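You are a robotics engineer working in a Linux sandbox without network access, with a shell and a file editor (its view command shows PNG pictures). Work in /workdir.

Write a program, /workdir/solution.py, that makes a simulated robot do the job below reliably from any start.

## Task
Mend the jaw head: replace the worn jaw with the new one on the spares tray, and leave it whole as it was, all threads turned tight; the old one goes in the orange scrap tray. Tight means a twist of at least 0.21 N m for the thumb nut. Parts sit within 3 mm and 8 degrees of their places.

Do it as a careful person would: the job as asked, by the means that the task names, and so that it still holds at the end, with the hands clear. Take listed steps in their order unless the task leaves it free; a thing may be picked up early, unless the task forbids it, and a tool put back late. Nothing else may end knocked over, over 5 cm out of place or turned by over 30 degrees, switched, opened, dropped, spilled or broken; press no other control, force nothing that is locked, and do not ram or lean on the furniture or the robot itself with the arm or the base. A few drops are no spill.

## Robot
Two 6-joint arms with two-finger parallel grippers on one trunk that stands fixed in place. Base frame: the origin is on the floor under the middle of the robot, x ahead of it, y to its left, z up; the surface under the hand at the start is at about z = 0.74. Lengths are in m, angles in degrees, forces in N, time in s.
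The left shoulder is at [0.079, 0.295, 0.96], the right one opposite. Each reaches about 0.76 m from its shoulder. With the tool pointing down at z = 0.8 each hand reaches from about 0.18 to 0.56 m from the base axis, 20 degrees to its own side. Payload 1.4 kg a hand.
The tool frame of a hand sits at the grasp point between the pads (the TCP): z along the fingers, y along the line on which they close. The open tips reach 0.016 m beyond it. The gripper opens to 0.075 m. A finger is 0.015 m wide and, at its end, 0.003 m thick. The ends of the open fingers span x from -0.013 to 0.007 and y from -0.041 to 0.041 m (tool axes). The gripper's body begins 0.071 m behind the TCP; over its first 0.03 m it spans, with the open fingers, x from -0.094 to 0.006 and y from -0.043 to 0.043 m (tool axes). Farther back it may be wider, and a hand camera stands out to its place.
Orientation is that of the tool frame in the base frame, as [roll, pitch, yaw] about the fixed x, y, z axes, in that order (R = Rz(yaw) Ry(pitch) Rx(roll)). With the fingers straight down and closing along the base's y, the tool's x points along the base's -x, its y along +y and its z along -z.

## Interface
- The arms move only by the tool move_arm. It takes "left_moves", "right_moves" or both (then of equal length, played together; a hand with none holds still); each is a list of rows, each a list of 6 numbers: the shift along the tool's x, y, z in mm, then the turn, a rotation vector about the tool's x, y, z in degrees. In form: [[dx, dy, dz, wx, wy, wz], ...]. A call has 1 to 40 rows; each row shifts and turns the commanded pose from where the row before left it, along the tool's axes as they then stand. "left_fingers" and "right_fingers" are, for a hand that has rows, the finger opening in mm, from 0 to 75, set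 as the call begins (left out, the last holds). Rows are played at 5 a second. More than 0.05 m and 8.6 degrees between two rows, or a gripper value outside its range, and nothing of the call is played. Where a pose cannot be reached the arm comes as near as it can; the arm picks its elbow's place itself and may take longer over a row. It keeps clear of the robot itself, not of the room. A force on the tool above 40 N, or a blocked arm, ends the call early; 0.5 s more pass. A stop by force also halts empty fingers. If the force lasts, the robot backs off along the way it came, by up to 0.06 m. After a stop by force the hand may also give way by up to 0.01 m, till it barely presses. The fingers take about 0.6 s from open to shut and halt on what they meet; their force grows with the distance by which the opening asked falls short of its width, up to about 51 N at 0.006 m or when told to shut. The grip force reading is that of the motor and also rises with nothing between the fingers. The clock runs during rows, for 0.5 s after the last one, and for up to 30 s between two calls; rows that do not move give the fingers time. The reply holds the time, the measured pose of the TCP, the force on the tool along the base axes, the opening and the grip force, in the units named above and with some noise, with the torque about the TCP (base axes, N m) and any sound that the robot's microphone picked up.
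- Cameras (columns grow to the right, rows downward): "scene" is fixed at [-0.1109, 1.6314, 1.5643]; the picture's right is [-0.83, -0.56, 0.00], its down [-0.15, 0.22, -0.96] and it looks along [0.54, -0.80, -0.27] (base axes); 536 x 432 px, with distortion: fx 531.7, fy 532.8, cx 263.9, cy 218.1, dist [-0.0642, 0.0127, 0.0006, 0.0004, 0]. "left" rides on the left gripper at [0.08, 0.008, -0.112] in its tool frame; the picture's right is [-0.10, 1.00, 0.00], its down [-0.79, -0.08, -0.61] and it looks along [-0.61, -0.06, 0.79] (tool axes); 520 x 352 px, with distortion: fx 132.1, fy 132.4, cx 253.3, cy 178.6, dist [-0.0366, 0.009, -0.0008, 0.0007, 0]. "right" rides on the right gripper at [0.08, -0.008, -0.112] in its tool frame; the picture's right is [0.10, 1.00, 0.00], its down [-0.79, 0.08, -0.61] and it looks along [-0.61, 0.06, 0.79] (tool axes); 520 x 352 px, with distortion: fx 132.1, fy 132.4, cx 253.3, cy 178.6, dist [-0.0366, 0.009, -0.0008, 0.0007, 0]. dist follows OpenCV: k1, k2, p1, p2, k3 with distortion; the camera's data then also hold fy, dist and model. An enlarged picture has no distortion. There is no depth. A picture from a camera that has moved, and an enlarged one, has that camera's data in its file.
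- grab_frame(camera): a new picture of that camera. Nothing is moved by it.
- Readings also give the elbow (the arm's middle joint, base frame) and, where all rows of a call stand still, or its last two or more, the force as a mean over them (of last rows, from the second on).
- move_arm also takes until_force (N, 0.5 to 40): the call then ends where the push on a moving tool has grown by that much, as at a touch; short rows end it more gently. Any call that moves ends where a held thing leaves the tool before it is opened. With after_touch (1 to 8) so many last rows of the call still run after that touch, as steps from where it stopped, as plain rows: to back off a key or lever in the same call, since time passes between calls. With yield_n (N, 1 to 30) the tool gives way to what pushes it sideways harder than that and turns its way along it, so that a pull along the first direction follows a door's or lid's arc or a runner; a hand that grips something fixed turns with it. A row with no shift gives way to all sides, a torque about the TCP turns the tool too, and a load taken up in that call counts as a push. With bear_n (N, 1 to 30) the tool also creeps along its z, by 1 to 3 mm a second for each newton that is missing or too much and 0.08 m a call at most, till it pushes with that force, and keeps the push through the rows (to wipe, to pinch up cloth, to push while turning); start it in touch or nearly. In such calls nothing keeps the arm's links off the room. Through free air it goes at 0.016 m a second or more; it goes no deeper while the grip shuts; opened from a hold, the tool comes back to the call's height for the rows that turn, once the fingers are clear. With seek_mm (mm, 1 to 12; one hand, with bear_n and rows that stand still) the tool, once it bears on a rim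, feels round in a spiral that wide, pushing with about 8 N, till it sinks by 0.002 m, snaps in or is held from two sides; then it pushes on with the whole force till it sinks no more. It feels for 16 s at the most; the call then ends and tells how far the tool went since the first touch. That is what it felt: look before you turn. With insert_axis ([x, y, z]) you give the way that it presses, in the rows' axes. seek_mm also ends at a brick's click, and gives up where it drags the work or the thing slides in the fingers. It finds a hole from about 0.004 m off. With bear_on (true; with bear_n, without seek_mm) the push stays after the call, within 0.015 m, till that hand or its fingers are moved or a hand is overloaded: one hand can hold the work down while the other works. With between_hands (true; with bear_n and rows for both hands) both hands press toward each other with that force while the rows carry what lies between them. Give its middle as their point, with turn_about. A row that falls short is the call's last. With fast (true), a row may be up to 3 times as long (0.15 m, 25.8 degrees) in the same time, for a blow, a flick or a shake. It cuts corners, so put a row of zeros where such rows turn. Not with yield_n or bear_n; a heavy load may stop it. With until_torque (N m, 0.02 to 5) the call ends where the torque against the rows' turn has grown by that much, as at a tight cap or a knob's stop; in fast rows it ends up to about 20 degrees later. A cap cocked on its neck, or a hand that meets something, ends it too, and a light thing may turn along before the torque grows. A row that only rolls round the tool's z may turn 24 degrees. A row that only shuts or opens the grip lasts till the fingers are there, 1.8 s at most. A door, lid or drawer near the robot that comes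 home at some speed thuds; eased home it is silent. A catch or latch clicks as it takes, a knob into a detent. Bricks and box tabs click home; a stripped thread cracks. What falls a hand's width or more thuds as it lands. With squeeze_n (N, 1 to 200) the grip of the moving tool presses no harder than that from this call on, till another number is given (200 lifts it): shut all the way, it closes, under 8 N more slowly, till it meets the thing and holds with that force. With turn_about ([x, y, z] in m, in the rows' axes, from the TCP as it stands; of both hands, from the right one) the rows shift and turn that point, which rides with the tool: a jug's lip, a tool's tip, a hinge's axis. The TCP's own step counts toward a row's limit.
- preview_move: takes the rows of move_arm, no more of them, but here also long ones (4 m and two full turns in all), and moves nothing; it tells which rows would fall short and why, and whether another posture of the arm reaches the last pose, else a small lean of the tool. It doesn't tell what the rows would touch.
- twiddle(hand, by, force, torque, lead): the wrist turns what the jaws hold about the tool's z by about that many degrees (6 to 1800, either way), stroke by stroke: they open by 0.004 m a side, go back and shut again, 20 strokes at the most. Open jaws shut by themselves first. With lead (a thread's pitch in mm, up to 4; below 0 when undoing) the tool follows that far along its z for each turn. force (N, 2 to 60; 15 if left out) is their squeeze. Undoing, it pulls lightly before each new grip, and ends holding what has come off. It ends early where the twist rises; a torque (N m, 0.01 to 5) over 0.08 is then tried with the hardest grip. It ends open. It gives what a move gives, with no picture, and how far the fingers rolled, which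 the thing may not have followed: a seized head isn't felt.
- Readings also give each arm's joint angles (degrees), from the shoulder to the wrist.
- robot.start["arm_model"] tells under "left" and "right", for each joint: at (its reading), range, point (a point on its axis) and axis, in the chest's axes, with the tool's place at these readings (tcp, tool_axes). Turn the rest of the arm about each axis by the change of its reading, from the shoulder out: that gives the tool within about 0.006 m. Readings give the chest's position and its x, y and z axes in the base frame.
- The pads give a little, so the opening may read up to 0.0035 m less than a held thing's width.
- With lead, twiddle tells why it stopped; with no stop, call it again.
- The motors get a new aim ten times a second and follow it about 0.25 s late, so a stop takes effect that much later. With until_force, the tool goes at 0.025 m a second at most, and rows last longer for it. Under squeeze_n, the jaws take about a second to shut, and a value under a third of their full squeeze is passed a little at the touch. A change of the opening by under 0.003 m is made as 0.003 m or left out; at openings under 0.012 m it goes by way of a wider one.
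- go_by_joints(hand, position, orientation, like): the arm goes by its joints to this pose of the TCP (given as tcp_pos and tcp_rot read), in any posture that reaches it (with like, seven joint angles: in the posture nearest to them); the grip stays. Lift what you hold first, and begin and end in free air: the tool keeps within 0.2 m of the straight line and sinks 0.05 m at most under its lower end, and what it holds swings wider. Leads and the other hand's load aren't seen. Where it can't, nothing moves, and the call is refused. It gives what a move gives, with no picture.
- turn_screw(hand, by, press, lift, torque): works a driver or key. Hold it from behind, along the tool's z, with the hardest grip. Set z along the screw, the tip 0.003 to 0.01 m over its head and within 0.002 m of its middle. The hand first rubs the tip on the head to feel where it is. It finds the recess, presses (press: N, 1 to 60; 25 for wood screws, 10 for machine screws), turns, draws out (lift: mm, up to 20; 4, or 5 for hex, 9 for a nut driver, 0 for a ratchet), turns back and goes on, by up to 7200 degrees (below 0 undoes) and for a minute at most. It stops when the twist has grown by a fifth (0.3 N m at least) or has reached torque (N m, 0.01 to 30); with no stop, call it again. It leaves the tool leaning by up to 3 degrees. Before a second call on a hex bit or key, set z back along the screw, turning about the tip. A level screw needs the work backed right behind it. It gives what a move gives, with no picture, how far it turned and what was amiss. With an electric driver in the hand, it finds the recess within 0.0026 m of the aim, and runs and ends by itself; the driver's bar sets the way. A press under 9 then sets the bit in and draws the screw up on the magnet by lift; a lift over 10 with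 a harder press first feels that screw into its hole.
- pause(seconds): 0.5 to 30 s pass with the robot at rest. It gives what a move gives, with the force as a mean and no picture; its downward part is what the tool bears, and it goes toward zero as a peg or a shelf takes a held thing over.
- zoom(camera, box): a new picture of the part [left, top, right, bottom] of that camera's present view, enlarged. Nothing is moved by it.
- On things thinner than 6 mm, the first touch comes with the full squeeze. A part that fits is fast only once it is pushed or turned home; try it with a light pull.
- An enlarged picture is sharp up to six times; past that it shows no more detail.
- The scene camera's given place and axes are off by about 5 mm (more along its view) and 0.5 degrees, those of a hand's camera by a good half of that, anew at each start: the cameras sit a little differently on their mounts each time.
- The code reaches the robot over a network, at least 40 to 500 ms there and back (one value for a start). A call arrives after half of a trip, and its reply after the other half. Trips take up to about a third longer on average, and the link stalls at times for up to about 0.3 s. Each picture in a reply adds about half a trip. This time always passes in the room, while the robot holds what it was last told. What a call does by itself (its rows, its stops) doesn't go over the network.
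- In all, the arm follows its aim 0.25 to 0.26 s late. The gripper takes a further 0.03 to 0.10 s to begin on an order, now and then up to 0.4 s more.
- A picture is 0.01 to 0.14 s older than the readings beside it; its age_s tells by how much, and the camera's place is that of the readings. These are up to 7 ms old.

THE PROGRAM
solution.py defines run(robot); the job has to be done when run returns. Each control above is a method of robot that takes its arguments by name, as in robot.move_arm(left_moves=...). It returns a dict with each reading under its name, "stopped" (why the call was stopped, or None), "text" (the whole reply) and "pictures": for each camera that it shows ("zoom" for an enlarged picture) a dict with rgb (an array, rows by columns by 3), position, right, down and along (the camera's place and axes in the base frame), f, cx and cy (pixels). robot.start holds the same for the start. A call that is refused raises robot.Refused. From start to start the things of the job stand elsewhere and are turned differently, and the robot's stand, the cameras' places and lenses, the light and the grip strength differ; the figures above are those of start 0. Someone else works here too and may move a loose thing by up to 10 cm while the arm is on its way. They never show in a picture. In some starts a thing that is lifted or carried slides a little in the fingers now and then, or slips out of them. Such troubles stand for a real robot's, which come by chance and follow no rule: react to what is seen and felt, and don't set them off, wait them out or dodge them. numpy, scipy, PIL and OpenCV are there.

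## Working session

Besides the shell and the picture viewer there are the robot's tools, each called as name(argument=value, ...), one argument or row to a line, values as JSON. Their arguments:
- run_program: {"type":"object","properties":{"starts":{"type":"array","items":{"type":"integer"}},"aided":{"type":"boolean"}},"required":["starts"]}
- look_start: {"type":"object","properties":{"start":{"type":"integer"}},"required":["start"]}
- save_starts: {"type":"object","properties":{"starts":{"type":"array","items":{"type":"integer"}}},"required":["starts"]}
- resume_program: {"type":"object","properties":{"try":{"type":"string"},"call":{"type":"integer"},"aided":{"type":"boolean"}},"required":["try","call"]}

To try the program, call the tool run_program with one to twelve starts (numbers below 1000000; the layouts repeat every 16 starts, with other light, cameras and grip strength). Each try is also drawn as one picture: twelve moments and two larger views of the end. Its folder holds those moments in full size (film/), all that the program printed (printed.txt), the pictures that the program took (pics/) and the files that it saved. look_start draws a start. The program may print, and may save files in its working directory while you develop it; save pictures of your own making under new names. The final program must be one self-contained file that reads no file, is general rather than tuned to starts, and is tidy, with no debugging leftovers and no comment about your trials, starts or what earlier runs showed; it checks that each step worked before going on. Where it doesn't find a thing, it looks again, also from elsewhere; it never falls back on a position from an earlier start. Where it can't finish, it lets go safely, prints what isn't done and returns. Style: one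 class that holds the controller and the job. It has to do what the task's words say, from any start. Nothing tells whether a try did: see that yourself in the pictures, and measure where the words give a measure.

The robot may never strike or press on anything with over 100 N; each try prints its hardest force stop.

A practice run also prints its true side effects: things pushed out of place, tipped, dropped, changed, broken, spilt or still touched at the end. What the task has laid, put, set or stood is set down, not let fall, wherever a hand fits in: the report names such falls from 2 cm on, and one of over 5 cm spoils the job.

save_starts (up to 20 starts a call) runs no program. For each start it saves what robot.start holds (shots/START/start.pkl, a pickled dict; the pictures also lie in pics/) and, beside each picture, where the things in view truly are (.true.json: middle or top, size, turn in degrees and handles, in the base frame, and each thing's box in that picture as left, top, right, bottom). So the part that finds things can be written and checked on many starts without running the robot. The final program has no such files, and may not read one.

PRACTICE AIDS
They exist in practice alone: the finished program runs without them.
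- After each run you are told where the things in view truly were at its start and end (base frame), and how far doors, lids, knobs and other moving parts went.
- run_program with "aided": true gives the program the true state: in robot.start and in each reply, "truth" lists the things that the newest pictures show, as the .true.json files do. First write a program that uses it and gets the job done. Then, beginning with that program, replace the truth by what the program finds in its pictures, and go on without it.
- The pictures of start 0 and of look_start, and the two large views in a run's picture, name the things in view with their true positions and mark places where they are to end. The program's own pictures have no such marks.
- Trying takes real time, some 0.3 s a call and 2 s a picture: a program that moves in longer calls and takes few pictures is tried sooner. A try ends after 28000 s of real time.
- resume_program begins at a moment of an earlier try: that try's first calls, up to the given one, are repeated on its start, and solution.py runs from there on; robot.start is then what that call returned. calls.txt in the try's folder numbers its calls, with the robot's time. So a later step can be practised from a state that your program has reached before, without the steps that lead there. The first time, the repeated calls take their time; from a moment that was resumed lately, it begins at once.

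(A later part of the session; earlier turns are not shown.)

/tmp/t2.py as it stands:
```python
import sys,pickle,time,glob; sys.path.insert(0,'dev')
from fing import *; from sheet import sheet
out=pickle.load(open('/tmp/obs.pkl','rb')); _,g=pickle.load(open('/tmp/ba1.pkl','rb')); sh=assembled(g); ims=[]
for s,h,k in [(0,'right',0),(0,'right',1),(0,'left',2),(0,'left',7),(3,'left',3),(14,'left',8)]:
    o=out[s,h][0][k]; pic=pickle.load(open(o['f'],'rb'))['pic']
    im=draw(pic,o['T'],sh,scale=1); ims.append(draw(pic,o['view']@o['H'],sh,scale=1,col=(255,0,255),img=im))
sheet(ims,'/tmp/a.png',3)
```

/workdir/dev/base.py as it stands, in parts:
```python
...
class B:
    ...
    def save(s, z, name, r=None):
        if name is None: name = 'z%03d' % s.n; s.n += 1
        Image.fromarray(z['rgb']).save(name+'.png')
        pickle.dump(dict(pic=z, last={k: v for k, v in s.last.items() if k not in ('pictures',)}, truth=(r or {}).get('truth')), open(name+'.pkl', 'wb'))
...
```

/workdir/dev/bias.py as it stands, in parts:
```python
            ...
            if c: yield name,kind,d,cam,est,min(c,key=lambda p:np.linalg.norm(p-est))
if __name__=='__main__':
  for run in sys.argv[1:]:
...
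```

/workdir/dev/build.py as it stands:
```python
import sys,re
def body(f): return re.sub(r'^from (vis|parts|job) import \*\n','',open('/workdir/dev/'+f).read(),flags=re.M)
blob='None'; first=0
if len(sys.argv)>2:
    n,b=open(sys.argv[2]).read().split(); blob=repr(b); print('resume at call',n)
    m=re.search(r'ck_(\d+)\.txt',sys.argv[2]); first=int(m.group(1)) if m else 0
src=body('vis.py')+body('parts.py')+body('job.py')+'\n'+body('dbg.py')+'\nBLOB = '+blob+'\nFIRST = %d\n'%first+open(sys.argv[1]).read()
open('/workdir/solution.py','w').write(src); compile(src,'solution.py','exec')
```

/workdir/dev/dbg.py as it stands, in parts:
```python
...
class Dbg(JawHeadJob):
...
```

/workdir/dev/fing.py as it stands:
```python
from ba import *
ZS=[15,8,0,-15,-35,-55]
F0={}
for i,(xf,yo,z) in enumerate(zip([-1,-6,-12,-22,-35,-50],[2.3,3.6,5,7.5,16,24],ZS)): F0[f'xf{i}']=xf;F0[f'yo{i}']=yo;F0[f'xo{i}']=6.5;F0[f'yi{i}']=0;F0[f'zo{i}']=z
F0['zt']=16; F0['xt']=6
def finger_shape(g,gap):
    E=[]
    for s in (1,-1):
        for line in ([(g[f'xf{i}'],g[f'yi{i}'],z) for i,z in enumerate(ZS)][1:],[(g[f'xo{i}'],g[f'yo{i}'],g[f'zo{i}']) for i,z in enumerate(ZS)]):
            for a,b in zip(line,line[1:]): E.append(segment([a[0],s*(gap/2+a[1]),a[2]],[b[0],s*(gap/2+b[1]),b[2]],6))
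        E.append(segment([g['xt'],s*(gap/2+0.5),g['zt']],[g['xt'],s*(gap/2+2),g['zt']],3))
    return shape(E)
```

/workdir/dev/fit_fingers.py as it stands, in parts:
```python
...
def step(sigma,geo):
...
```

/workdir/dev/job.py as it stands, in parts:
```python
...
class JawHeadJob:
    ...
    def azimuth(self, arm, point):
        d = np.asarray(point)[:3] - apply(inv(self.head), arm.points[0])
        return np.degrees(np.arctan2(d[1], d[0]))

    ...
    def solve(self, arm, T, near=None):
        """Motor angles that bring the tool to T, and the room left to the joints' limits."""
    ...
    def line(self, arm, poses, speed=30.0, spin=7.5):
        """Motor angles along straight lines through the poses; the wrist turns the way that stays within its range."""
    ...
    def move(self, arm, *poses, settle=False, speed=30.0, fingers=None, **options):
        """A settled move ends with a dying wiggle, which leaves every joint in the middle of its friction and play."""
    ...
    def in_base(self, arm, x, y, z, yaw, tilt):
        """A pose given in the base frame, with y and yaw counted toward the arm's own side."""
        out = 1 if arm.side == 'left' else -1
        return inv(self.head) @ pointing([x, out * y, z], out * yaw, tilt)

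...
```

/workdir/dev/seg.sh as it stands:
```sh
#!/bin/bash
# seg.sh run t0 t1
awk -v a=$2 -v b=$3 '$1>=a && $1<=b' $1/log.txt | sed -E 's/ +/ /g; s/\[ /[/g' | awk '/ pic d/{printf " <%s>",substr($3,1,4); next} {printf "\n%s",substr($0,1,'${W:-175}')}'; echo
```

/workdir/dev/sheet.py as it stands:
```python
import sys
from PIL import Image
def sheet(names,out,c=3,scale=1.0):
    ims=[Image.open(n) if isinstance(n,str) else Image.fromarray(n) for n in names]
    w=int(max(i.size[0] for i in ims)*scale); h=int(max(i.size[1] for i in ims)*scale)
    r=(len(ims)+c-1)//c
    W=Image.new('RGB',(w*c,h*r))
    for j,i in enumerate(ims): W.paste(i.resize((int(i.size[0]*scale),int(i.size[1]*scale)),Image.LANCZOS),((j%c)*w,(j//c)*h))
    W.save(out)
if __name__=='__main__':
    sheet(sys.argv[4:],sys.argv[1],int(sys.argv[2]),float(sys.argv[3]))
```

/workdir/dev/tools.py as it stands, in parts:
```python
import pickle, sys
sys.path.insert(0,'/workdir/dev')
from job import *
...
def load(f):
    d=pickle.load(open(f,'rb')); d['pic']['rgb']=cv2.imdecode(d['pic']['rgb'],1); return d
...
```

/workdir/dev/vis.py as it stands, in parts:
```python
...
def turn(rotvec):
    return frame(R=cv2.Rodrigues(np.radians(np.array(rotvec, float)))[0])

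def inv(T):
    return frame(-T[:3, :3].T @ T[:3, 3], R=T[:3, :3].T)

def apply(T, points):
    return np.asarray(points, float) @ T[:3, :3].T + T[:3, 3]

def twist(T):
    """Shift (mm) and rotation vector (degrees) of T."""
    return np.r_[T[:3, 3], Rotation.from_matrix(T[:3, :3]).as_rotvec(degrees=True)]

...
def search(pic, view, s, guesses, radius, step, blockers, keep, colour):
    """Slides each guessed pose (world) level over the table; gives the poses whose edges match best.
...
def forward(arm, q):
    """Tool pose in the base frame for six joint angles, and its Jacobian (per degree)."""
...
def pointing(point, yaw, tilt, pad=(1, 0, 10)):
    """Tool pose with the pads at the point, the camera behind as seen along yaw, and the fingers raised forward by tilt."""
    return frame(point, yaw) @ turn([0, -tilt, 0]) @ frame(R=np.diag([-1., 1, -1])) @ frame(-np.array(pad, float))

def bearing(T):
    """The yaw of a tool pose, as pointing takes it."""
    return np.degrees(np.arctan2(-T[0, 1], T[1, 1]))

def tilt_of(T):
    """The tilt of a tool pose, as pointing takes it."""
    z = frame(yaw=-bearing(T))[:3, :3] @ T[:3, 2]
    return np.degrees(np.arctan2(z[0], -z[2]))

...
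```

```bash
cd /workdir/runs/019_start20 && python3 ../../dev/sheet.py /tmp/s.png 3 1.0 d033_*.jpg d035_*.jpg d036_*.jpg d040_*.jpg d041_*.jpg d045_*.jpg && python3 - <<'E'
import pickle
d=pickle.load(open('d036_found_thumb_nut_2.pkl','rb'))
for t in d['truth'] if isinstance(d['truth'],list) else d['truth'].items(): print(str(t)[:700])
E
```

```text
{'name': 'jaw', 'centre': [0.504, 0.251, 0.781], 'size': [0.034, 0.02, 0.043], 'yaw': 135.0, 'tilt': 0, 'foot_top_z': [0.76, 0.803]}
{'name': 'jaw', 'centre': [0.477, -0.076, 0.765], 'size': [0.034, 0.02, 0.043], 'yaw': -21.0, 'tilt': 0, 'foot_top_z': [0.744, 0.787]}
{'name': 'cam ring', 'centre': [0.508, 0.23, 0.812], 'size': [0.107, 0.142, 0.032], 'yaw': -90.0, 'tilt': 0, 'foot_top_z': [0.796, 0.828]}
{'name': 'funnel bridge', 'centre': [0.525, 0.23, 0.82], 'size': [0.172, 0.042, 0.03], 'yaw': -90.0, 'tilt': 0, 'foot_top_z': [0.805, 0.835]}
{'name': 'thumb nut', 'centre': [0.53, 0.297, 0.826], 'size': [0.031, 0.031, 0.014], 'yaw': -87.0, 'tilt': 49, 'foot_top_z': [0.805, 0.847]}
{'name': 'thumb nut', 'centre': [0.526, 0.05, 0.747], 'size': [0.031, 0.031, 0.014], 'yaw': -177.0, 'tilt': 0, 'foot_top_z': [0.74, 0.754]}
{'name': 'worn jaw', 'centre': [0.504, 0.209, 0.781], 'size': [0.034, 0.02, 0.043], 'yaw': -135.0, 'tilt': 0, 'foot_top_z': [0.76, 0.803]}
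{'name': 'orange scrap tray', 'top': [0.64, -0.07, 0.744], 'size': [0.142, 0.112], 'yaw': -90.0}
{'name': 'leaflet', 'centre': [0.776, 0.268, 0.873], 'size': [0.42, 0.193, 0.265], 'yaw': -81.0, 'tilt': 0, 'foot_top_z': [0.74, 1.005]}
{'name': 'spares tray', 'centre': [0.481, -0.077, 0.748], 'size': [0.13, 0.11, 0.016], 'yaw': -111.0, 'tilt': 0, 'foot_top_z': [0.74, 0.756]}
{'name': 'scrap tray', 'centre': [0.64, -0.07, 0.755], 'size': [0.15, 0.12, 0.03], 'yaw': -90.0, 'tilt': 0, 'foot_top_z': [0.74, 0.77]}
```

View /tmp/s.png

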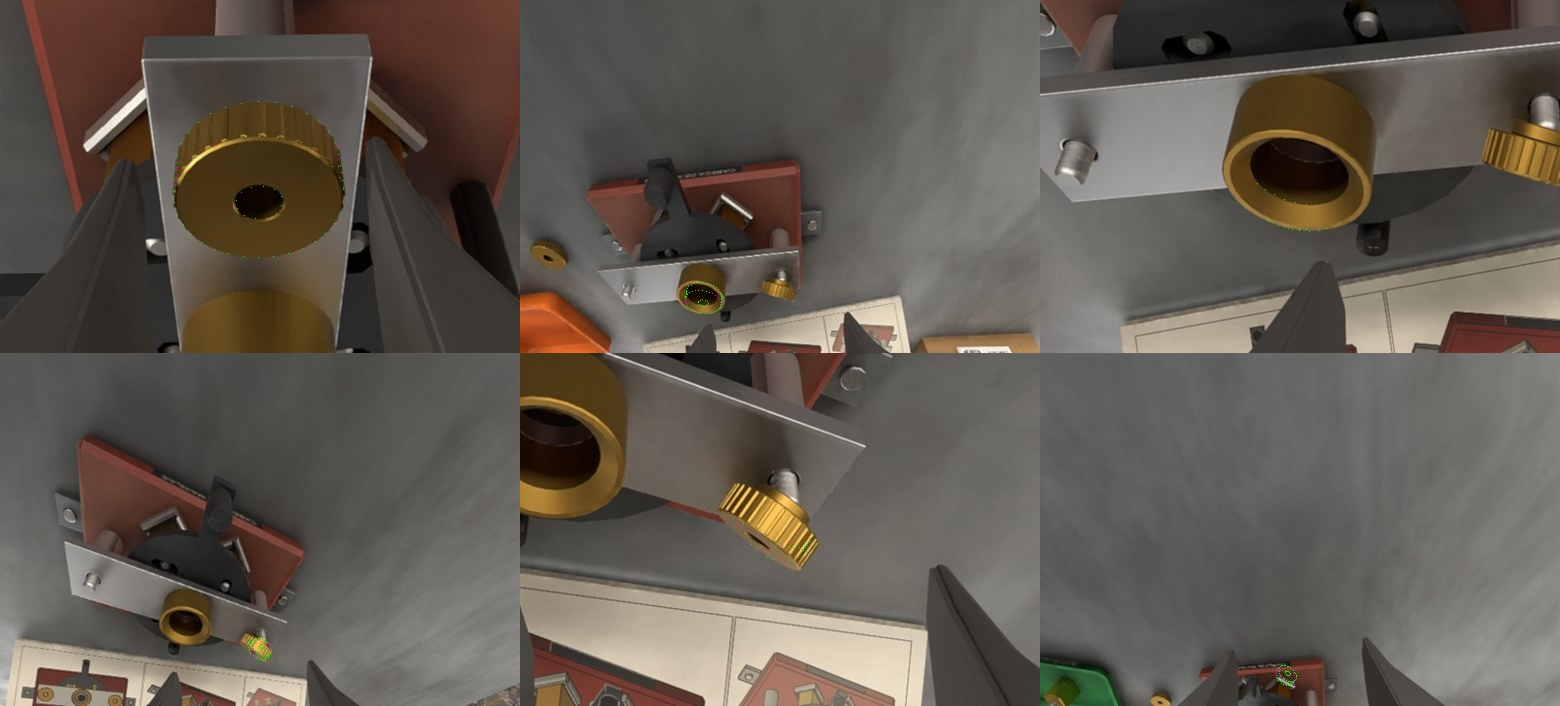

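```bash
cd /workdir && bash dev/seg.sh runs/019_start20 820 1690 | grep -vE "rough|patch|head left|line up|turned tool|measure|LAG" | cut -c1-190 | head -90
```

```text
 826.7 round tool [-2.3 0.49 92.6 ] lag [0.16 -0.23 -0.88 -0.05 -0.04 0.05] F [-0.3, 0.5, 0.0] T [-0.03, 0.04, -0.01] gap 57.8 0.0
 832.7 lifted tool [-4.97 1.38 116.66] lag [-1.8 0.27 -6.06 0.02 0.6 0.04] F [0.1, 0.5, -3.4] T [-0.02, -0.03, -0.02] gap 40.3 51.6
 844.7 down tool [-166.74 0.12 26.44] lag [0.73 0.01 7.58 -0.08 -0.06 0.06] F [-3.9, 0.7, 8.2] T [-0.04, -0.06, 0.02] gap 40.3 51.4
 852.9 CHECKPOINT 5 call 354 real 802
 852.9 STEP 5 take the cam ring off
 852.9 plan cam ring left -80.0 20.0 [0. 0. 56. 0. 0. 0.] True
 865.6 round tool [-79.06 1.81 86.4 ] lag [-0.12 -0.71 -0.02 0. -0.05 0. ] F [1.1, -0.5, -0.1] T [-0.01, -0.02, -0.04] gap 32.3 0.1
 870.5 lifted tool [-80.84 1.51 99.12] lag [-1.01 -0.36 -4.06 0.01 0.11 0.06] F [0.3, 0.3, -3.1] T [-0.01, 0.13, 0.0] gap 14.1 51.3
 883.4 down tool [-57.88 178.14 29.34] lag [1.39 0.16 7.04 0.1 -0.33 0.09] F [-1.2, -0.5, 3.3] T [-0.06, 0.17, -0.02] gap 14.1 51.0
 891.1 CHECKPOINT 6 call 368 real 836
 891.1 STEP 6 tell which jaw is worn
 897.9 darkness [-0.09 0.09 0.65 -0.22]
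 904.0 darkness [0. -0. 0.67 -0.06]
 904.0 CHECKPOINT 7 call 372 real 844
 904.0 STEP 7 take the worn jaw out
 904.0 plan worn jaw left 180.0 20.0 [-210. -225. 0. -0. -0. -140.] False
 916.4 round tool [-24.32 -23.72 53.11] lag [-0.43 -0.35 0.24 0.01 0.15 0.1 ] F [-0.3, 0.1, 0.4] T [-0.02, 0.01, -0.03] gap 37.6 0.1
 921.2 lifted tool [-23.1 -23.33 68.9 ] lag [1.69 0.29 -2. -0.05 -0.13 -0.08] F [1.0, -1.9, -2.4] T [0.02, 0.0, 0.03] gap 19.4 50.7
 935.4 down tool [-211.63 -229.2 49.69] lag [0.92 -2.51 10.81 -0.24 -0.49 -0.38] F [-0.7, 0.4, 5.2] T [0.07, -0.07, 0.02] gap 19.4 51.1
 943.4 CHECKPOINT 8 call 387 real 876
 943.4 STEP 8 put the new jaw in
 943.4 plan new jaw right -0.0 20.0 [-240. -300. 0. 0. 0. 120.] False
 956.0 fingers right 0.95 [3.93 -0.72 -7.28 0.09 -0.15 0.01]
 956.0 head right 0.96 579 [6.22 10.68 14.7 1.42 -1.44 0.12] <d147>
 956.0 calib [522.52 227.96 738.93 -0.45 0.36 0.17 0.02 0.68 0.54 -0.5 -0.35 0.33 0.43 1.24 -0.09 0.17] 0.91
 962.8 fingers right 0.94 [3.96 -0.63 -7.31 0.23 -0.21 0.15]
 962.8 head right 0.93 429 [-1.74 1.05 -0.41 0.09 0.19 0.14] <d149>
 962.8 calib [522.79 229.27 738.86 -0.24 0.2 0.19 0.01 0.67 0.55 -0.46 -0.37 0.57 0.04 1.32 0.01 0.06] 0.89 <d150>
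 970.0 fingers right 0.96 [4.09 -0.66 -7.5 0.25 -0.23 0.11]
 970.0 head right 0.96 438 [-0.41 0.35 1.87 0.07 -0.1 -0. ] <d151>
 970.0 calib [522.72 228.78 739.18 -0.17 0.27 0.18 -0.05 0.74 0.58 -0.33 -0.5 0.51 0.13 1.34 -0.06 -0.17] 0.96
 970.0 calib [522.72 228.78 739.18 -0.17 0.27 0.18 -0.05 0.74 0.58 -0.33 -0.5 0.51 0.13 1.34 -0.06 -0.17] 0.96
 987.9 round tool [-51.79 -306.3 34.03] lag [-0.57 -0.18 -0.25 -0.03 0.11 0.04] F [-0.1, -0.3, 0.1] T [0.01, 0.03, -0.02] gap 38.0 0.2
 992.8 lifted tool [-53.79 -307.33 46.22] lag [-1.13 -0.68 -5.51 -0.27 0.4 0.06] F [0.3, 0.3, -2.3] T [-0.03, 0.01, 0.01] gap 19.8 51.0
1007.9 down tool [-237.95 -301.1 31.32] lag [0.48 1.19 6.61 0.06 -0.2 -0.3 ] F [-1.2, 0.0, 5.0] T [-0.08, -0.1, -0.01] gap 19.8 51.3
1015.6 plan new jaw left 180.0 20.0 [-21.21 -21.21 20. -0. -0. -135. ] True
1039.6 round tool [-240.36 -302.27 36.57] lag [-0.15 0. 0.37 -0.07 -0.03 -0.02] F [-0.7, -0.5, -0.3] T [0.01, -0.02, -0.02] gap 38.4 0.0
1044.3 lifted tool [-241.14 -301.49 50.5 ] lag [-0.02 0.5 -3.82 0.21 0.16 0.1 ] F [-0.1, -0.4, -1.7] T [0.0, -0.01, 0.03] gap 19.8 51.1
1082.9 pressed tool [-22.25 -21.95 52.6 ] lag [1.51 1.23 10.07 0.58 -0.52 0.07] F [-0.7, 0.2, 2.7] T [0.08, 0.02, -0.02] gap 19.8 50.6
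1082.9 sits [-0.33 0.6 0.99 -0.41 0.62 -0.46]
1091.1 sits [-0.35 0.02 0.92 0.13 0.69 -1.29]
1091.1 CHECKPOINT 9 call 450 real 998
1091.1 STEP 9 check that all jaws sit in their pockets
1098.1 sits [-0.4 -0.04 0.91 -0.17 -0.17 -0.43]
1098.1 sits [-0.14 -0.04 0.85 -0.21 -0.2 -0.1 ]
1098.1 sits [0.27 -0.17 0.41 -0.31 -0.21 0.02]
1098.1 sits [0.36 0.23 0.99 -0.45 -0.16 -0.48]
1098.1 CHECKPOINT 10 call 459 real 1006
1098.1 STEP 10 put the cam ring back
1098.1 plan cam ring left -80.0 20.0 [0. 0. 56. 0. 0. 0.] True
1111.7 round tool [-59.32 178.73 31.36] lag [-0.67 -0.14 0.06 -0.02 0.11 -0.02] F [0.0, 0.1, -0.6] T [0.02, -0.01, 0.0] gap 32.3 0.0
1116.7 lifted tool [-61.99 178.54 44.1 ] lag [-1.95 -0.1 -3.91 -0.11 0.3 -0.11] F [0.3, 0.0, -1.3] T [-0.04, 0.11, 0.0] gap 14.1 50.9
1151.4 pressed tool [-78.33 2.62 86.11] lag [2.09 -1.11 9.17 -0.22 -0.83 -0.03] F [-0.5, 0.0, 3.0] T [0.01, -0.01, 0.0] gap 14.1 50.4
1151.4 sits [1.55 -0.48 0.83 -0.03 -1.04 0.11]
1159.5 sits [1.23 -0.32 0.19 0.01 -0.14 0.1 ]
1159.5 CHECKPOINT 11 call 488 real 1057
1159.5 STEP 11 put the funnel bridge back
1159.5 plan funnel bridge left -0.0 20.0 [0. 0. 65. 0. 0. 0.] True
1172.5 round tool [-165.44 0.21 29.54] lag [0.27 -0.09 0.22 0.03 -0.08 -0.03] F [-0.8, -0.1, 0.0] T [-0.01, 0.0, -0.03] gap 58.1 0.0
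1178.4 lifted tool [-168.39 1.09 55.8 ] lag [-2.23 0.2 -3.86 0.01 0.63 0.04] F [0.9, -0.3, -4.4] T [-0.02, 0.06, -0.03] gap 40.3 50.6
1210.1 pressed tool [-0.82 0.29 97.09] lag [0.93 -0.03 9.74 -0.04 -0.53 -0.16] F [-0.8, 0.1, -0.6] T [-0.1, -0.01, -0.05] gap 40.3 50.4
1210.1 sits [0.49 0.06 -0.08 -0.01 -0.76 -0.03]
1218.1 sits [0.36 -0.11 -0.25 -0.03 -1.24 0.04]
1218.1 CHECKPOINT 12 call 514 real 1117
1218.1 STEP 12 screw thumb nut 1 on
1218.1 plan thumb nut 1 left 10.0 15.0 [0. -70. 80.5 0. 0. 55.17] True
1245.2 round tool [-3.33 -181.56 19.72] lag [-0.26 -0.15 -0.15 0.06 0.03 -0.02] F [3.5, -1.0, 0.5] T [-0.01, 0.0, 0.02] gap 48.3 0.1
1250.1 lifted tool [-4.9 -179.28 37.26] lag [-1.35 1.49 -4.52 0.11 0.37 0.07] F [-0.8, -0.5, -0.9] T [-0.02, 0.04, 0.02] gap 29.3 50.9
1252.0 NOTE tool [-3.75 -179.87 105.53] lag [1.76 -0.4 2.83 -0.33 -0.46 0.08] F [-0.4, 1.0, -0.2] T [-0.01, 0.03, 0.02] gap 0.0 39.1 stopped in row 5 (left hand): the held thi
1252.0 TROUBLE the thumb nut 1 slipped out of the fingers
1264.5 found thumb nut 1 0.97 72 [79.18 -128.84 2.4 -0.04 -0.39 -0. ] [(0.97, 72), (0.55, 110), (0.68, 72)] <d220>
1264.5 plan thumb nut 1 left 40.0 28.0 [-150. -60. 0. 0. 0. 30.] False
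1284.2 round tool [70.74 -126.88 20.4 ] lag [-0.11 0.57 -0.24 -0.05 -0.17 0.05] F [-0.3, 0.2, -0.6] T [0.01, -0.01, -0.01] gap 47.9 0.1
1289.0 lifted tool [67.97 -125.29 36.86] lag [-1.63 1.31 -5.57 0.23 0.67 0.05] F [-0.5, 0.5, -0.8] T [0.01, 0.02, 0.01] gap 28.9 50.9
1303.8 down tool [-152.71 -63.3 18.26] lag [1.8 -0.8 7.77 -0.42 -0.14 -0.06] F [-1.6, -0.4, 7.1] T [0.01, -0.02, 0.05] gap 28.9 50.5
1311.5 plan thumb nut 1 left -50.0 15.0 [0. -70. 80.5 0. 0. 55.17] True
1324.2 round tool [-150.5 -59.37 19.39] lag [-0.91 0.4 -0.04 -0.01 0.14 -0.07] F [0.2, 0.8, -0.1] T [-0.01, -0.02, -0.02] gap 47.9 0.1
1328.9 lifted tool [-151.96 -58.09 38.15] lag [-1.54 0.91 -3.61 0.35 0.7 -0.07] F [-0.8, -0.2, -1.5] T [0.01, -0.02, -0.04] gap 29.3 51.1
1353.4 pressed tool [-2.24 -71.66 100.06] lag [-0.41 0.62 9.64 -0.29 -0.09 -0.29] F [-0.8, 0.1, 2.6] T [0.07, 0.1, -0.01] gap 28.9 50.4
1358.7 first turn tool [-0.7 -67.69 100.08] lag [-0.59 -0.11 7.56 -0.24 -0.19 0.8 ] F [-0.6, -0.4, 3.1] T [0.03, 0.18, 0.01] gap 28.9 49.5
1360.7 pulled tool [-1.71 -66.51 102.15] lag [-1.58 1.82 -31.73 1.56 1.58 -0.53] F [-3.6, 1.2, -11.4] T [0.17, -0.65, 0.03] gap 28.9 50.1
1634.7 tighten thumb nut 1 height 73.65 idle [0.02 -0.01 -0.02 0.02 0. ] twists [0.02 0.02 -0.04 0.03 -0. 0.02 -0.02 0.03 0.01 0.02 0.04 0.05 0.05 -0. 0.01 -0.04 -0.03 0.01 0.
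1645.4 NOTE tool [-0.62 -69.57 95.77] lag [-0.13 0.49 -0.67 0.12 -0.03 0.02] F [-0.6, -0.6, -0.9] T [0.01, -0.01, -0.2] gap 28.9 29.7 stopped in row 8 (left hand): the torque 
1672.7 tighten thumb nut 1 height 73.25 idle [0.01 -0.03 0.03 -0.03 0.02] twists [0.24 0.2 0.09 0.21 0.36 0.43]
1675.4 CHECKPOINT 13 call 712 real 1512
1675.4 STEP 13 screw thumb nut 2 on
1675.4 TROUBLE there is no way to carry the thumb nut 2
1680.7 TROUBLE there is no way to carry the thumb nut 2
1685.7 TROUBLE there is no way to carry the thumb nut 2
```

View /workdir/runs/019_start20/film.png

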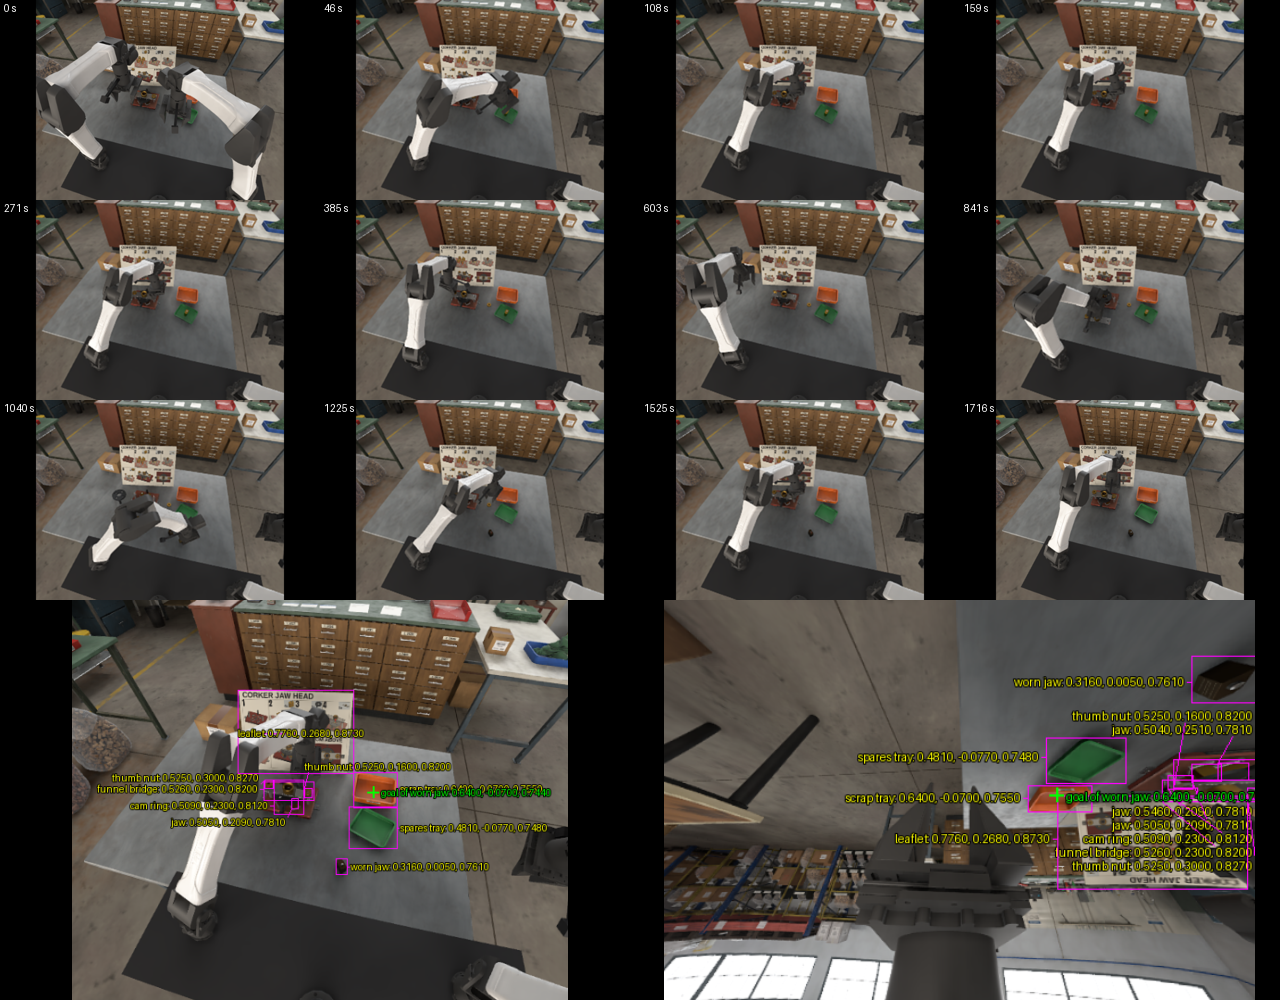

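```bash
cd /workdir && bash dev/seg.sh runs/019_start20 794 824 | grep -vE "patch" | cut -c1-190 | tail -12; cat > dev/x9.py <<'E'
@guarded
def run(robot):
    job = Dbg(robot); rng = np.random.default_rng(1); out = []
    for arm in job.arms:
        job.move(arm, job.in_base(arm, 290, 400, 960, 10, 20))
    for arm in job.arms:
        job.move(arm, job.in_base(arm, 360, 150, 900, -20, 20))
        n = 0
        while n < 450:
            x, y, z = rng.uniform(170, 400), rng.uniform(-220, 420), rng.choice([755, 780, 875, 905])
            T = job.in_base(arm, x, y, z, 0, 0)
            yaw = job.azimuth(arm, T[:3, 3]) + rng.uniform(-125, 125)
            T = pointing(T[:3, 3], yaw, rng.choice([rng.uniform(-50, 50), rng.uniform(10, 45)]))
            q, room = job.solve(arm, T)
            if room < 3: continue
            n += 1
            rows, pose = [], arm.command
            for s in (0.25, 0.5, 0.75, 1.0):
                P = forward(arm, arm.q + s * (q - arm.q))[0]
                rows.append([float(v) for v in twist(inv(pose) @ P).round(2)]); pose = P
            try:
                r = job.robot.preview_move(**{arm.side + '_moves': rows}); text = r['text']
            except Exception as e:
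                text = 'REFUSED ' + str(e)
            out.append((arm.side, q, forward(arm, q)[0], text))
        job.move(arm, job.in_base(arm, 290, 400, 960, 10, 20))
    pickle.dump((out, [{k: getattr(a, k) for k in ('side', 'rest', 'points', 'axes', 'tcp', 'given_mount')} for a in job.arms]), open('previews.pkl', 'wb'))
    for o in out[:6]: print(o[3][:300])
E
python3 dev/build.py dev/x9.py
```

```text
 794.4 rough 0.71 86 [-44.7 -26.68 33.24 -90.66 51.71 91.48] <d124>
 794.4 found thumb nut 2 0.58 62 [-52.6 -26.75 45.27 -0.1 0.04 -0. ] [(0.58, 62), (0.48, 62), (0.54, 110)] <d125>
 794.4 found thumb nut 2 0.81 32 [-31.14 -18.5 19.07 28.43 12.71 -0.43] [(0.69, 32), (0.64, 22), (0.64, 86)] <d126>
 794.4 found thumb nut 2 0.71 90 [-53.84 -7.37 33.44 67.81 70.94 -67.16] [(0.65, 37), (0.58, 43), (0.71, 90)] <d127> <d128> <d129>
 812.7 rough 0.83 110 [75.8 5.68 13.5 -179.84 0. 1.63]
 812.7 rough 0.83 63 [22.21 -19.85 69.97 31.67 85.5 -31.88]
 812.7 rough 0.75 84 [25.57 0.97 66.48 103.45 38.77 -103.35] <d131>
 812.7 found thumb nut 2 0.77 61 [82.16 19.68 20.59 -155.44 -0.84 52.1 ] [(0.0, 0), (0.64, 59), (0.0, 0)] <d132>
 812.7 CHECKPOINT 4 call 340 real 769
 812.7 STEP 4 take the funnel bridge off
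 812.7 plan funnel bridge left -0.0 20.0 [0. 0. 65. 0. 0. 0.] True
 821.6 head left 0.92 606 [0.96 -0.75 0.09 0.02 -0.14 0.11] <d133>
```

run_program(
  starts=[0],
  aided=true,
)

```text
start 0: the program ran to its end; ended at 133 s after 906 calls; force stops 0; side effects: none; picture: runs/020_start0/film.png
truly, at the start (base frame, m): jaw middle [0.504, 0.201, 0.781], turned 135.0 degrees; jaw middle [0.466, -0.165, 0.765], turned -14.0 degrees; cam ring middle [0.508, 0.18, 0.812], turned -90.0 degrees; funnel bridge middle [0.525, 0.18, 0.82], turned -90.0 degrees; thumb nut middle [0.525, 0.25, 0.82], turned -90.0 degrees; thumb nut middle [0.525, 0.11, 0.82], turned -90.0 degrees; orange scrap tray top [0.64, -0.12, 0.744], turned -90.0 degrees; spares tray middle [0.47, -0.166, 0.748], turned -104.0 degrees
truly, at the end (base frame, m): jaw middle [0.546, 0.159, 0.781], turned -45.0 degrees; jaw middle [0.504, 0.201, 0.781], turned 135.0 degrees; jaw middle [0.466, -0.165, 0.765], turned -14.0 degrees; cam ring middle [0.508, 0.18, 0.812], turned -90.0 degrees; funnel bridge middle [0.525, 0.18, 0.82], turned -90.0 degrees; thumb nut middle [0.525, 0.25, 0.82], turned -90.0 degrees; thumb nut middle [0.525, 0.11, 0.82], turned -90.0 degrees; worn jaw middle [0.504, 0.159, 0.781], turned -135.0 degrees; orange scrap tray top [0.64, -0.12, 0.744], turned -90.0 degrees; spares tray middle [0.47, -0.166, 0.748], turned -104.0 degrees
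every row is in reach
every row is in reach
left hand would fall short: row 4 (row 4: the arm would meet the robot's body; short by 0.006 m and 2.0 degrees; no clear posture reaches the last pose from here; it does with the tool turned by [5.0, 9.0, -10.0] degrees about the base axes)
every row is in reach
left hand would fall short: row 4 (row 4: the arm would meet the robot's body; short by 0.063 m and 7.0 degrees; no clear posture reaches the last pose from here; it does with the tool turned by [-3.0, 30.0, 0.0] degrees about the base axes)
every row is in reach
```

```bash
cd /workdir && cat > dev/trunk.py <<'E'
import sys,re; sys.path.insert(0,'/workdir/dev')
from tools import *
out,arms=pickle.load(open('/workdir/runs/020_start0/previews.pkl','rb'))
arms={a['side']:SimpleNamespace(**a) for a in arms}
def joints(arm,q):
    T=np.eye(4);P=[]
    for axis,point,angle in zip(arm.axes,arm.points,q-arm.rest):
        P.append(apply(T,point)); step=turn(axis*angle); step[:3,3]=point-step[:3,:3]@point; T=T@step
    return np.array(P)
D=[]
from collections import Counter
print(Counter(re.sub(r'[\d.\-]+','#',t)[:80] for _,_,_,t in out).most_common(8))
for side,q,T,text in out:
    bad="row 4: the arm would meet the robot's body" in text
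    if not bad and 'every row' not in text: continue
    m=re.search(r'row 4: [^;]*; short by ([\d.]+) m',text)
    D.append((side,q,T,bad,float(m.group(1))*1000 if m else 0,joints(arms[side],q)))
if __name__=='__main__':
    print(len(D),sum(d[3] for d in D))
    a=arms['left']; print(apply(inv(a.tcp),a.points).round(0)); print(inv(a.given_mount)[:3,3])
    import matplotlib; 
E
python3 dev/trunk.py
```

```text
[('every row is in reach', 750), ("left hand would fall short: row # (row #: the arm would meet the robot's body; s", 74), ("right hand would fall short: row # (row #: the arm would meet the robot's body; ", 61), ("left hand would fall short: row #, # (row #: the arm would meet the robot's body", 9), ("right hand would fall short: row #, # (row #: the arm would meet the robot's bod", 6)]
885 135
[[ 274.   85.   72.]
 [ 254.   80.   31.]
 [ 199.   67. -226.]
 [ -44.    1. -240.]
 [ -82.  -10. -166.]
 [ -44.   -0. -131.]]
[  80.32    7.98 -111.37]Traceback (most recent call last):
  File "/workdir/dev/trunk.py", line 21, in <module>
    import matplotlib;
    ^^^^^^^^^^^^^^^^^
ModuleNotFoundError: No module named 'matplotlib'
```

```bash
cd /workdir && sed -i '/import matplotlib/d' dev/trunk.py && cat > /tmp/t.py <<'E'
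import sys; sys.path.insert(0,'/workdir/dev')
from trunk import *
# candidate points: tool-frame points & elbow; model: distance of points from a vertical capsule/box
def pts(d):
    side,q,T,bad,short,J=d; s=np.array([1,1 if side=='left' else -1,1])
    return np.array([T[:3,3],apply(T,[80,0,-112]),apply(T,[-44,0,-131]),J[4],J[3],(J[3]+J[2])/2,J[2],apply(T,[-90,0,-85])])*s
P=np.array([pts(d) for d in D]); bad=np.array([d[3] for d in D]); short=np.array([d[4] for d in D])
names=['tcp','cam','w6','w5','w4','fore','elbow','body']
im=Image.new('RGB',(1600,900),'white'); dr=ImageDraw.Draw(im)
for k in range(8):
    ox,oy=(k%4)*400,(k//4)*450
    for v in range(-100,400,100): dr.line([(ox+60+v*.7,oy),(ox+60+v*.7,oy+450)],fill='lightgrey'); dr.text((ox+62+v*.7,oy+10),str(v),fill='black')
    for v in range(-200,500,100): dr.line([(ox,oy+300-v*.6),(ox+400,oy+300-v*.6)],fill='lightgrey'); dr.text((ox+2,oy+300-v*.6),str(v),fill='black')
    for p,b in zip(P[:,k],bad):
        u,v=ox+60+p[0]*.7,oy+300-p[1]*.6; dr.ellipse([u-2,v-2,u+2,v+2],fill='red' if b else 'green')
    dr.text((ox+200,oy+25),names[k],fill='blue')
im.save('/tmp/s.png')
E
python3 /tmp/t.py
```

```text
[('every row is in reach', 750), ("left hand would fall short: row # (row #: the arm would meet the robot's body; s", 74), ("right hand would fall short: row # (row #: the arm would meet the robot's body; ", 61), ("left hand would fall short: row #, # (row #: the arm would meet the robot's body", 9), ("right hand would fall short: row #, # (row #: the arm would meet the robot's bod", 6)]
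```

View /tmp/s.png

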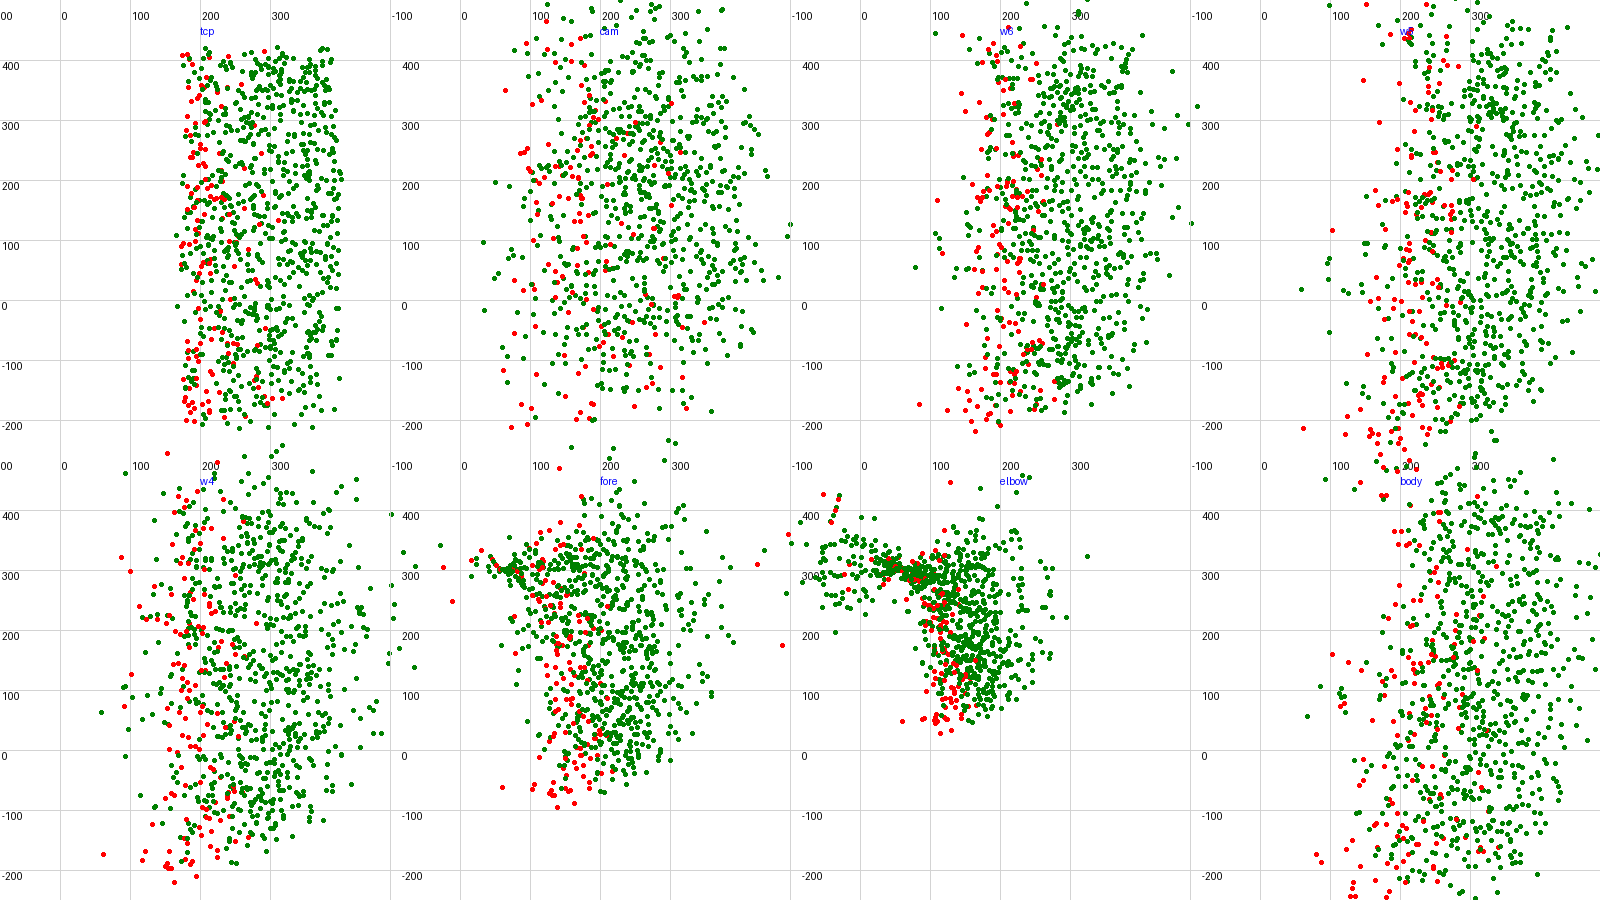

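```bash
cd /workdir && python3 - <<'E'
s=open('/tmp/t.py').read()
s=s.replace("oy+300-p[1]*.6","oy+300-(p[2]-900)*.9").replace("for v in range(-200,500,100): dr.line([(ox,oy+300-v*.6),(ox+400,oy+300-v*.6)],fill='lightgrey'); dr.text((ox+2,oy+300-v*.6),str(v),fill='black')","for v in range(-100,400,100): dr.line([(ox,oy+300-v*.9),(ox+400,oy+300-v*.9)],fill='lightgrey'); dr.text((ox+2,oy+300-v*.9),str(v+900),fill='black')")
open('/tmp/t2.py','w').write(s)
E
python3 /tmp/t2.py >/dev/null
```

```text
(no output)
```

View /tmp/s.png

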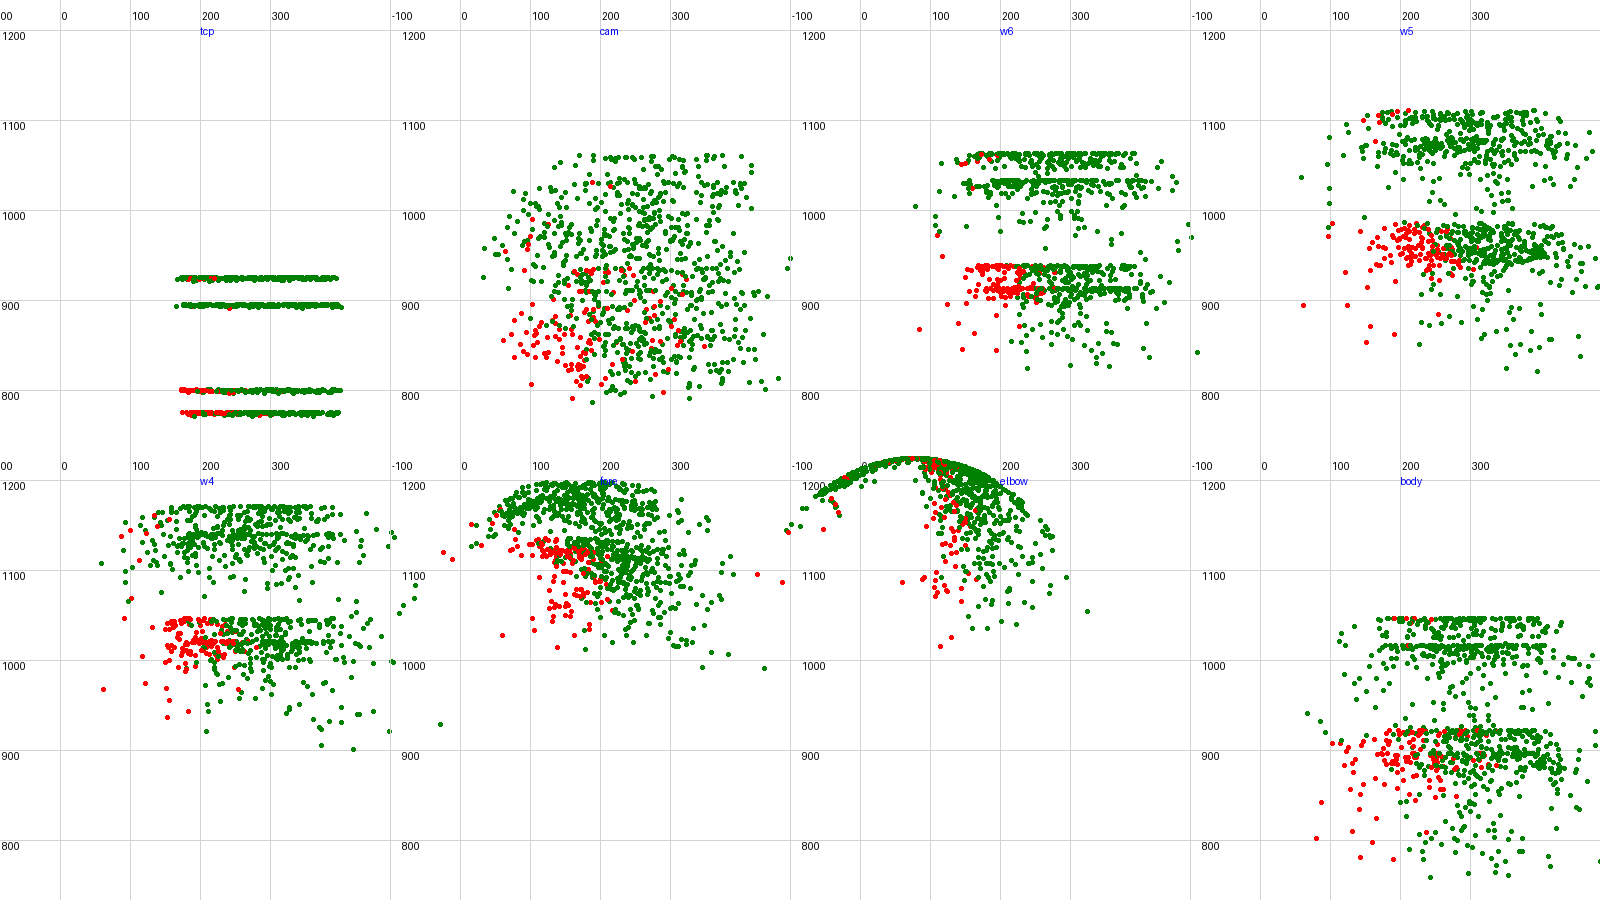

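```bash
cd /workdir && cat > /tmp/t3.py <<'E'
import sys; sys.path.insert(0,'/workdir/dev')
from trunk import *
bad=np.array([d[3] for d in D]); short=np.array([d[4] for d in D])
Ts=np.array([d[2] for d in D]); sg=np.array([1 if d[0]=='left' else -1 for d in D])
low=Ts[:,2,3]<850
res=[]
for x in range(-120,121,10):
  for z in range(-220,21,10):
    P=Ts[:,:3,:3]@np.array([x,0,z])+Ts[:,:3,3]
    v=P[low,0]; b=bad[low]
    t=v[b].max(); res.append(((v[~b]<t).sum(),x,z,t))
print(sorted(res)[:8], low.sum(), bad[low].sum())
x,z=sorted(res)[0][1:3]
P=Ts[:,:3,:3]@np.array([x,0,z])+Ts[:,:3,3]
o=np.argsort(-P[:,0]*bad)[:14]
for i in o: print(D[i][0],P[i],Ts[i,:3,3],round(tilt_of(Ts[i])),round(bearing(Ts[i])),short[i])
print('high bad')
for i in np.where(bad&~low)[0]: print(D[i][0],P[i],Ts[i,:3,3],round(tilt_of(Ts[i])),round(bearing(Ts[i])),short[i],D[i][1].round())
E
python3 /tmp/t3.py | tail -32
```

```text
[('every row is in reach', 750), ("left hand would fall short: row # (row #: the arm would meet the robot's body; s", 74), ("right hand would fall short: row # (row #: the arm would meet the robot's body; ", 61), ("left hand would fall short: row #, # (row #: the arm would meet the robot's body", 9), ("right hand would fall short: row #, # (row #: the arm would meet the robot's bod", 6)]
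[(np.int64(64), -30, -150, np.float64(265.48206226308884)), (np.int64(64), -20, -120, np.float64(264.0145282390229)), (np.int64(66), -30, -140, np.float64(266.1568999565763)), (np.int64(68), -40, -170, np.float64(267.09874871129625)), (np.int64(69), -40, -160, np.float64(269.803854936068)), (np.int64(70), -30, -130, np.float64(268.9842466999272)), (np.int64(71), -40, -150, np.float64(272.63120167941895)), (np.int64(75), -20, -130, np.float64(267.21186368176484))] 456 126
left [265.48 -64.58 925.02] [238.77 -73.31 774.65] 22 -162 9.0
left [263.61  24.91 901.12] [221.   -46.73 772.85] 44 -121 6.0
left [263.33 288.05 927.1 ] [277.83 291.55 774.86] 17 14 9.0
right [261.54 146.32 926.38] [278.51 134.98 774.78] 19 -34 6.0
right [257.38  66.4  925.06] [240.66  88.74 774.66] 22 127 12.0
left [ 254.77 -167.63  938.31] [ 317.24 -163.86  798.72] 35 3 4.0
right [ 253.98 -203.99  930.04] [ 192.22 -154.67  799.07] -20 -39 4.0
right [250.24  69.13 927.88] [247.51  72.48 774.97] 13 129 19.0
right [ 246.73 -184.64  926.31] [ 231.13 -170.8   774.77] 19 138 21.0
right [243.61  70.19 939.51] [217.23 124.12 798.82] 34 116 9.0
right [243.03  76.09 927.47] [253.96  74.15 774.9 ] 15 -10 13.0
left [242.32 167.76 915.37] [196.6  131.86 773.88] 34 -142 34.0
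right [ 241.01 -156.17  917.53] [ 290.58 -174.98  774.04] 32 -21 30.0
left [240.5   22.29 946.3 ] [282.58  27.8  799.34] 27 7 9.0
high bad
left [110.26 165.79 994.89] [190.96 245.72 892.43] -37 -135 7.0 [ 77.  -9. 150.  60. 121. -53.]
left [ 149.55  183.38 1059.67] [206.25 142.98 923.46] 38 -35 11.0 [ 52. -40. 149.  34. 100.  13.]
right [ 181.58 -204.55 1070.15] [ 214.31 -172.32  924.24] 29 45 6.0 [ 38. -34. 143.  42.  87.  -6.]
right [ 142.52 -206.73 1030.53] [ 196.38 -165.19  893.52] 38 38 37.0 [ 48. -46. 157.  31.  96.   8.]
right [ 121.69 -345.77 1055.09] [ 198.93 -341.18  923.13] 42 3 40.0 [-37. -61. 153.  54.  65. -32.]
right [ 135.18 -296.83 1056.75] [ 183.75 -353.57  923.25] 41 -49 57.0 [  2. -59. 152.  59. 121.  44.]
right [113.59 -76.76 971.12] [242.24 -97.77 891.07] -47 171 37.0 [ 82.   7. 142.  33. 137. -88.]
right [ 158.98 -266.46 1072.05] [ 186.35 -237.3   924.4 ] 26 47 7.0 [ 20. -47. 146.  57.  78. -24.]
right [ 164.17 -189.81 1064.08] [ 221.07 -167.92  923.78] 35 21 4.0 [ 46. -36. 146.  39. 104.  21.]
```

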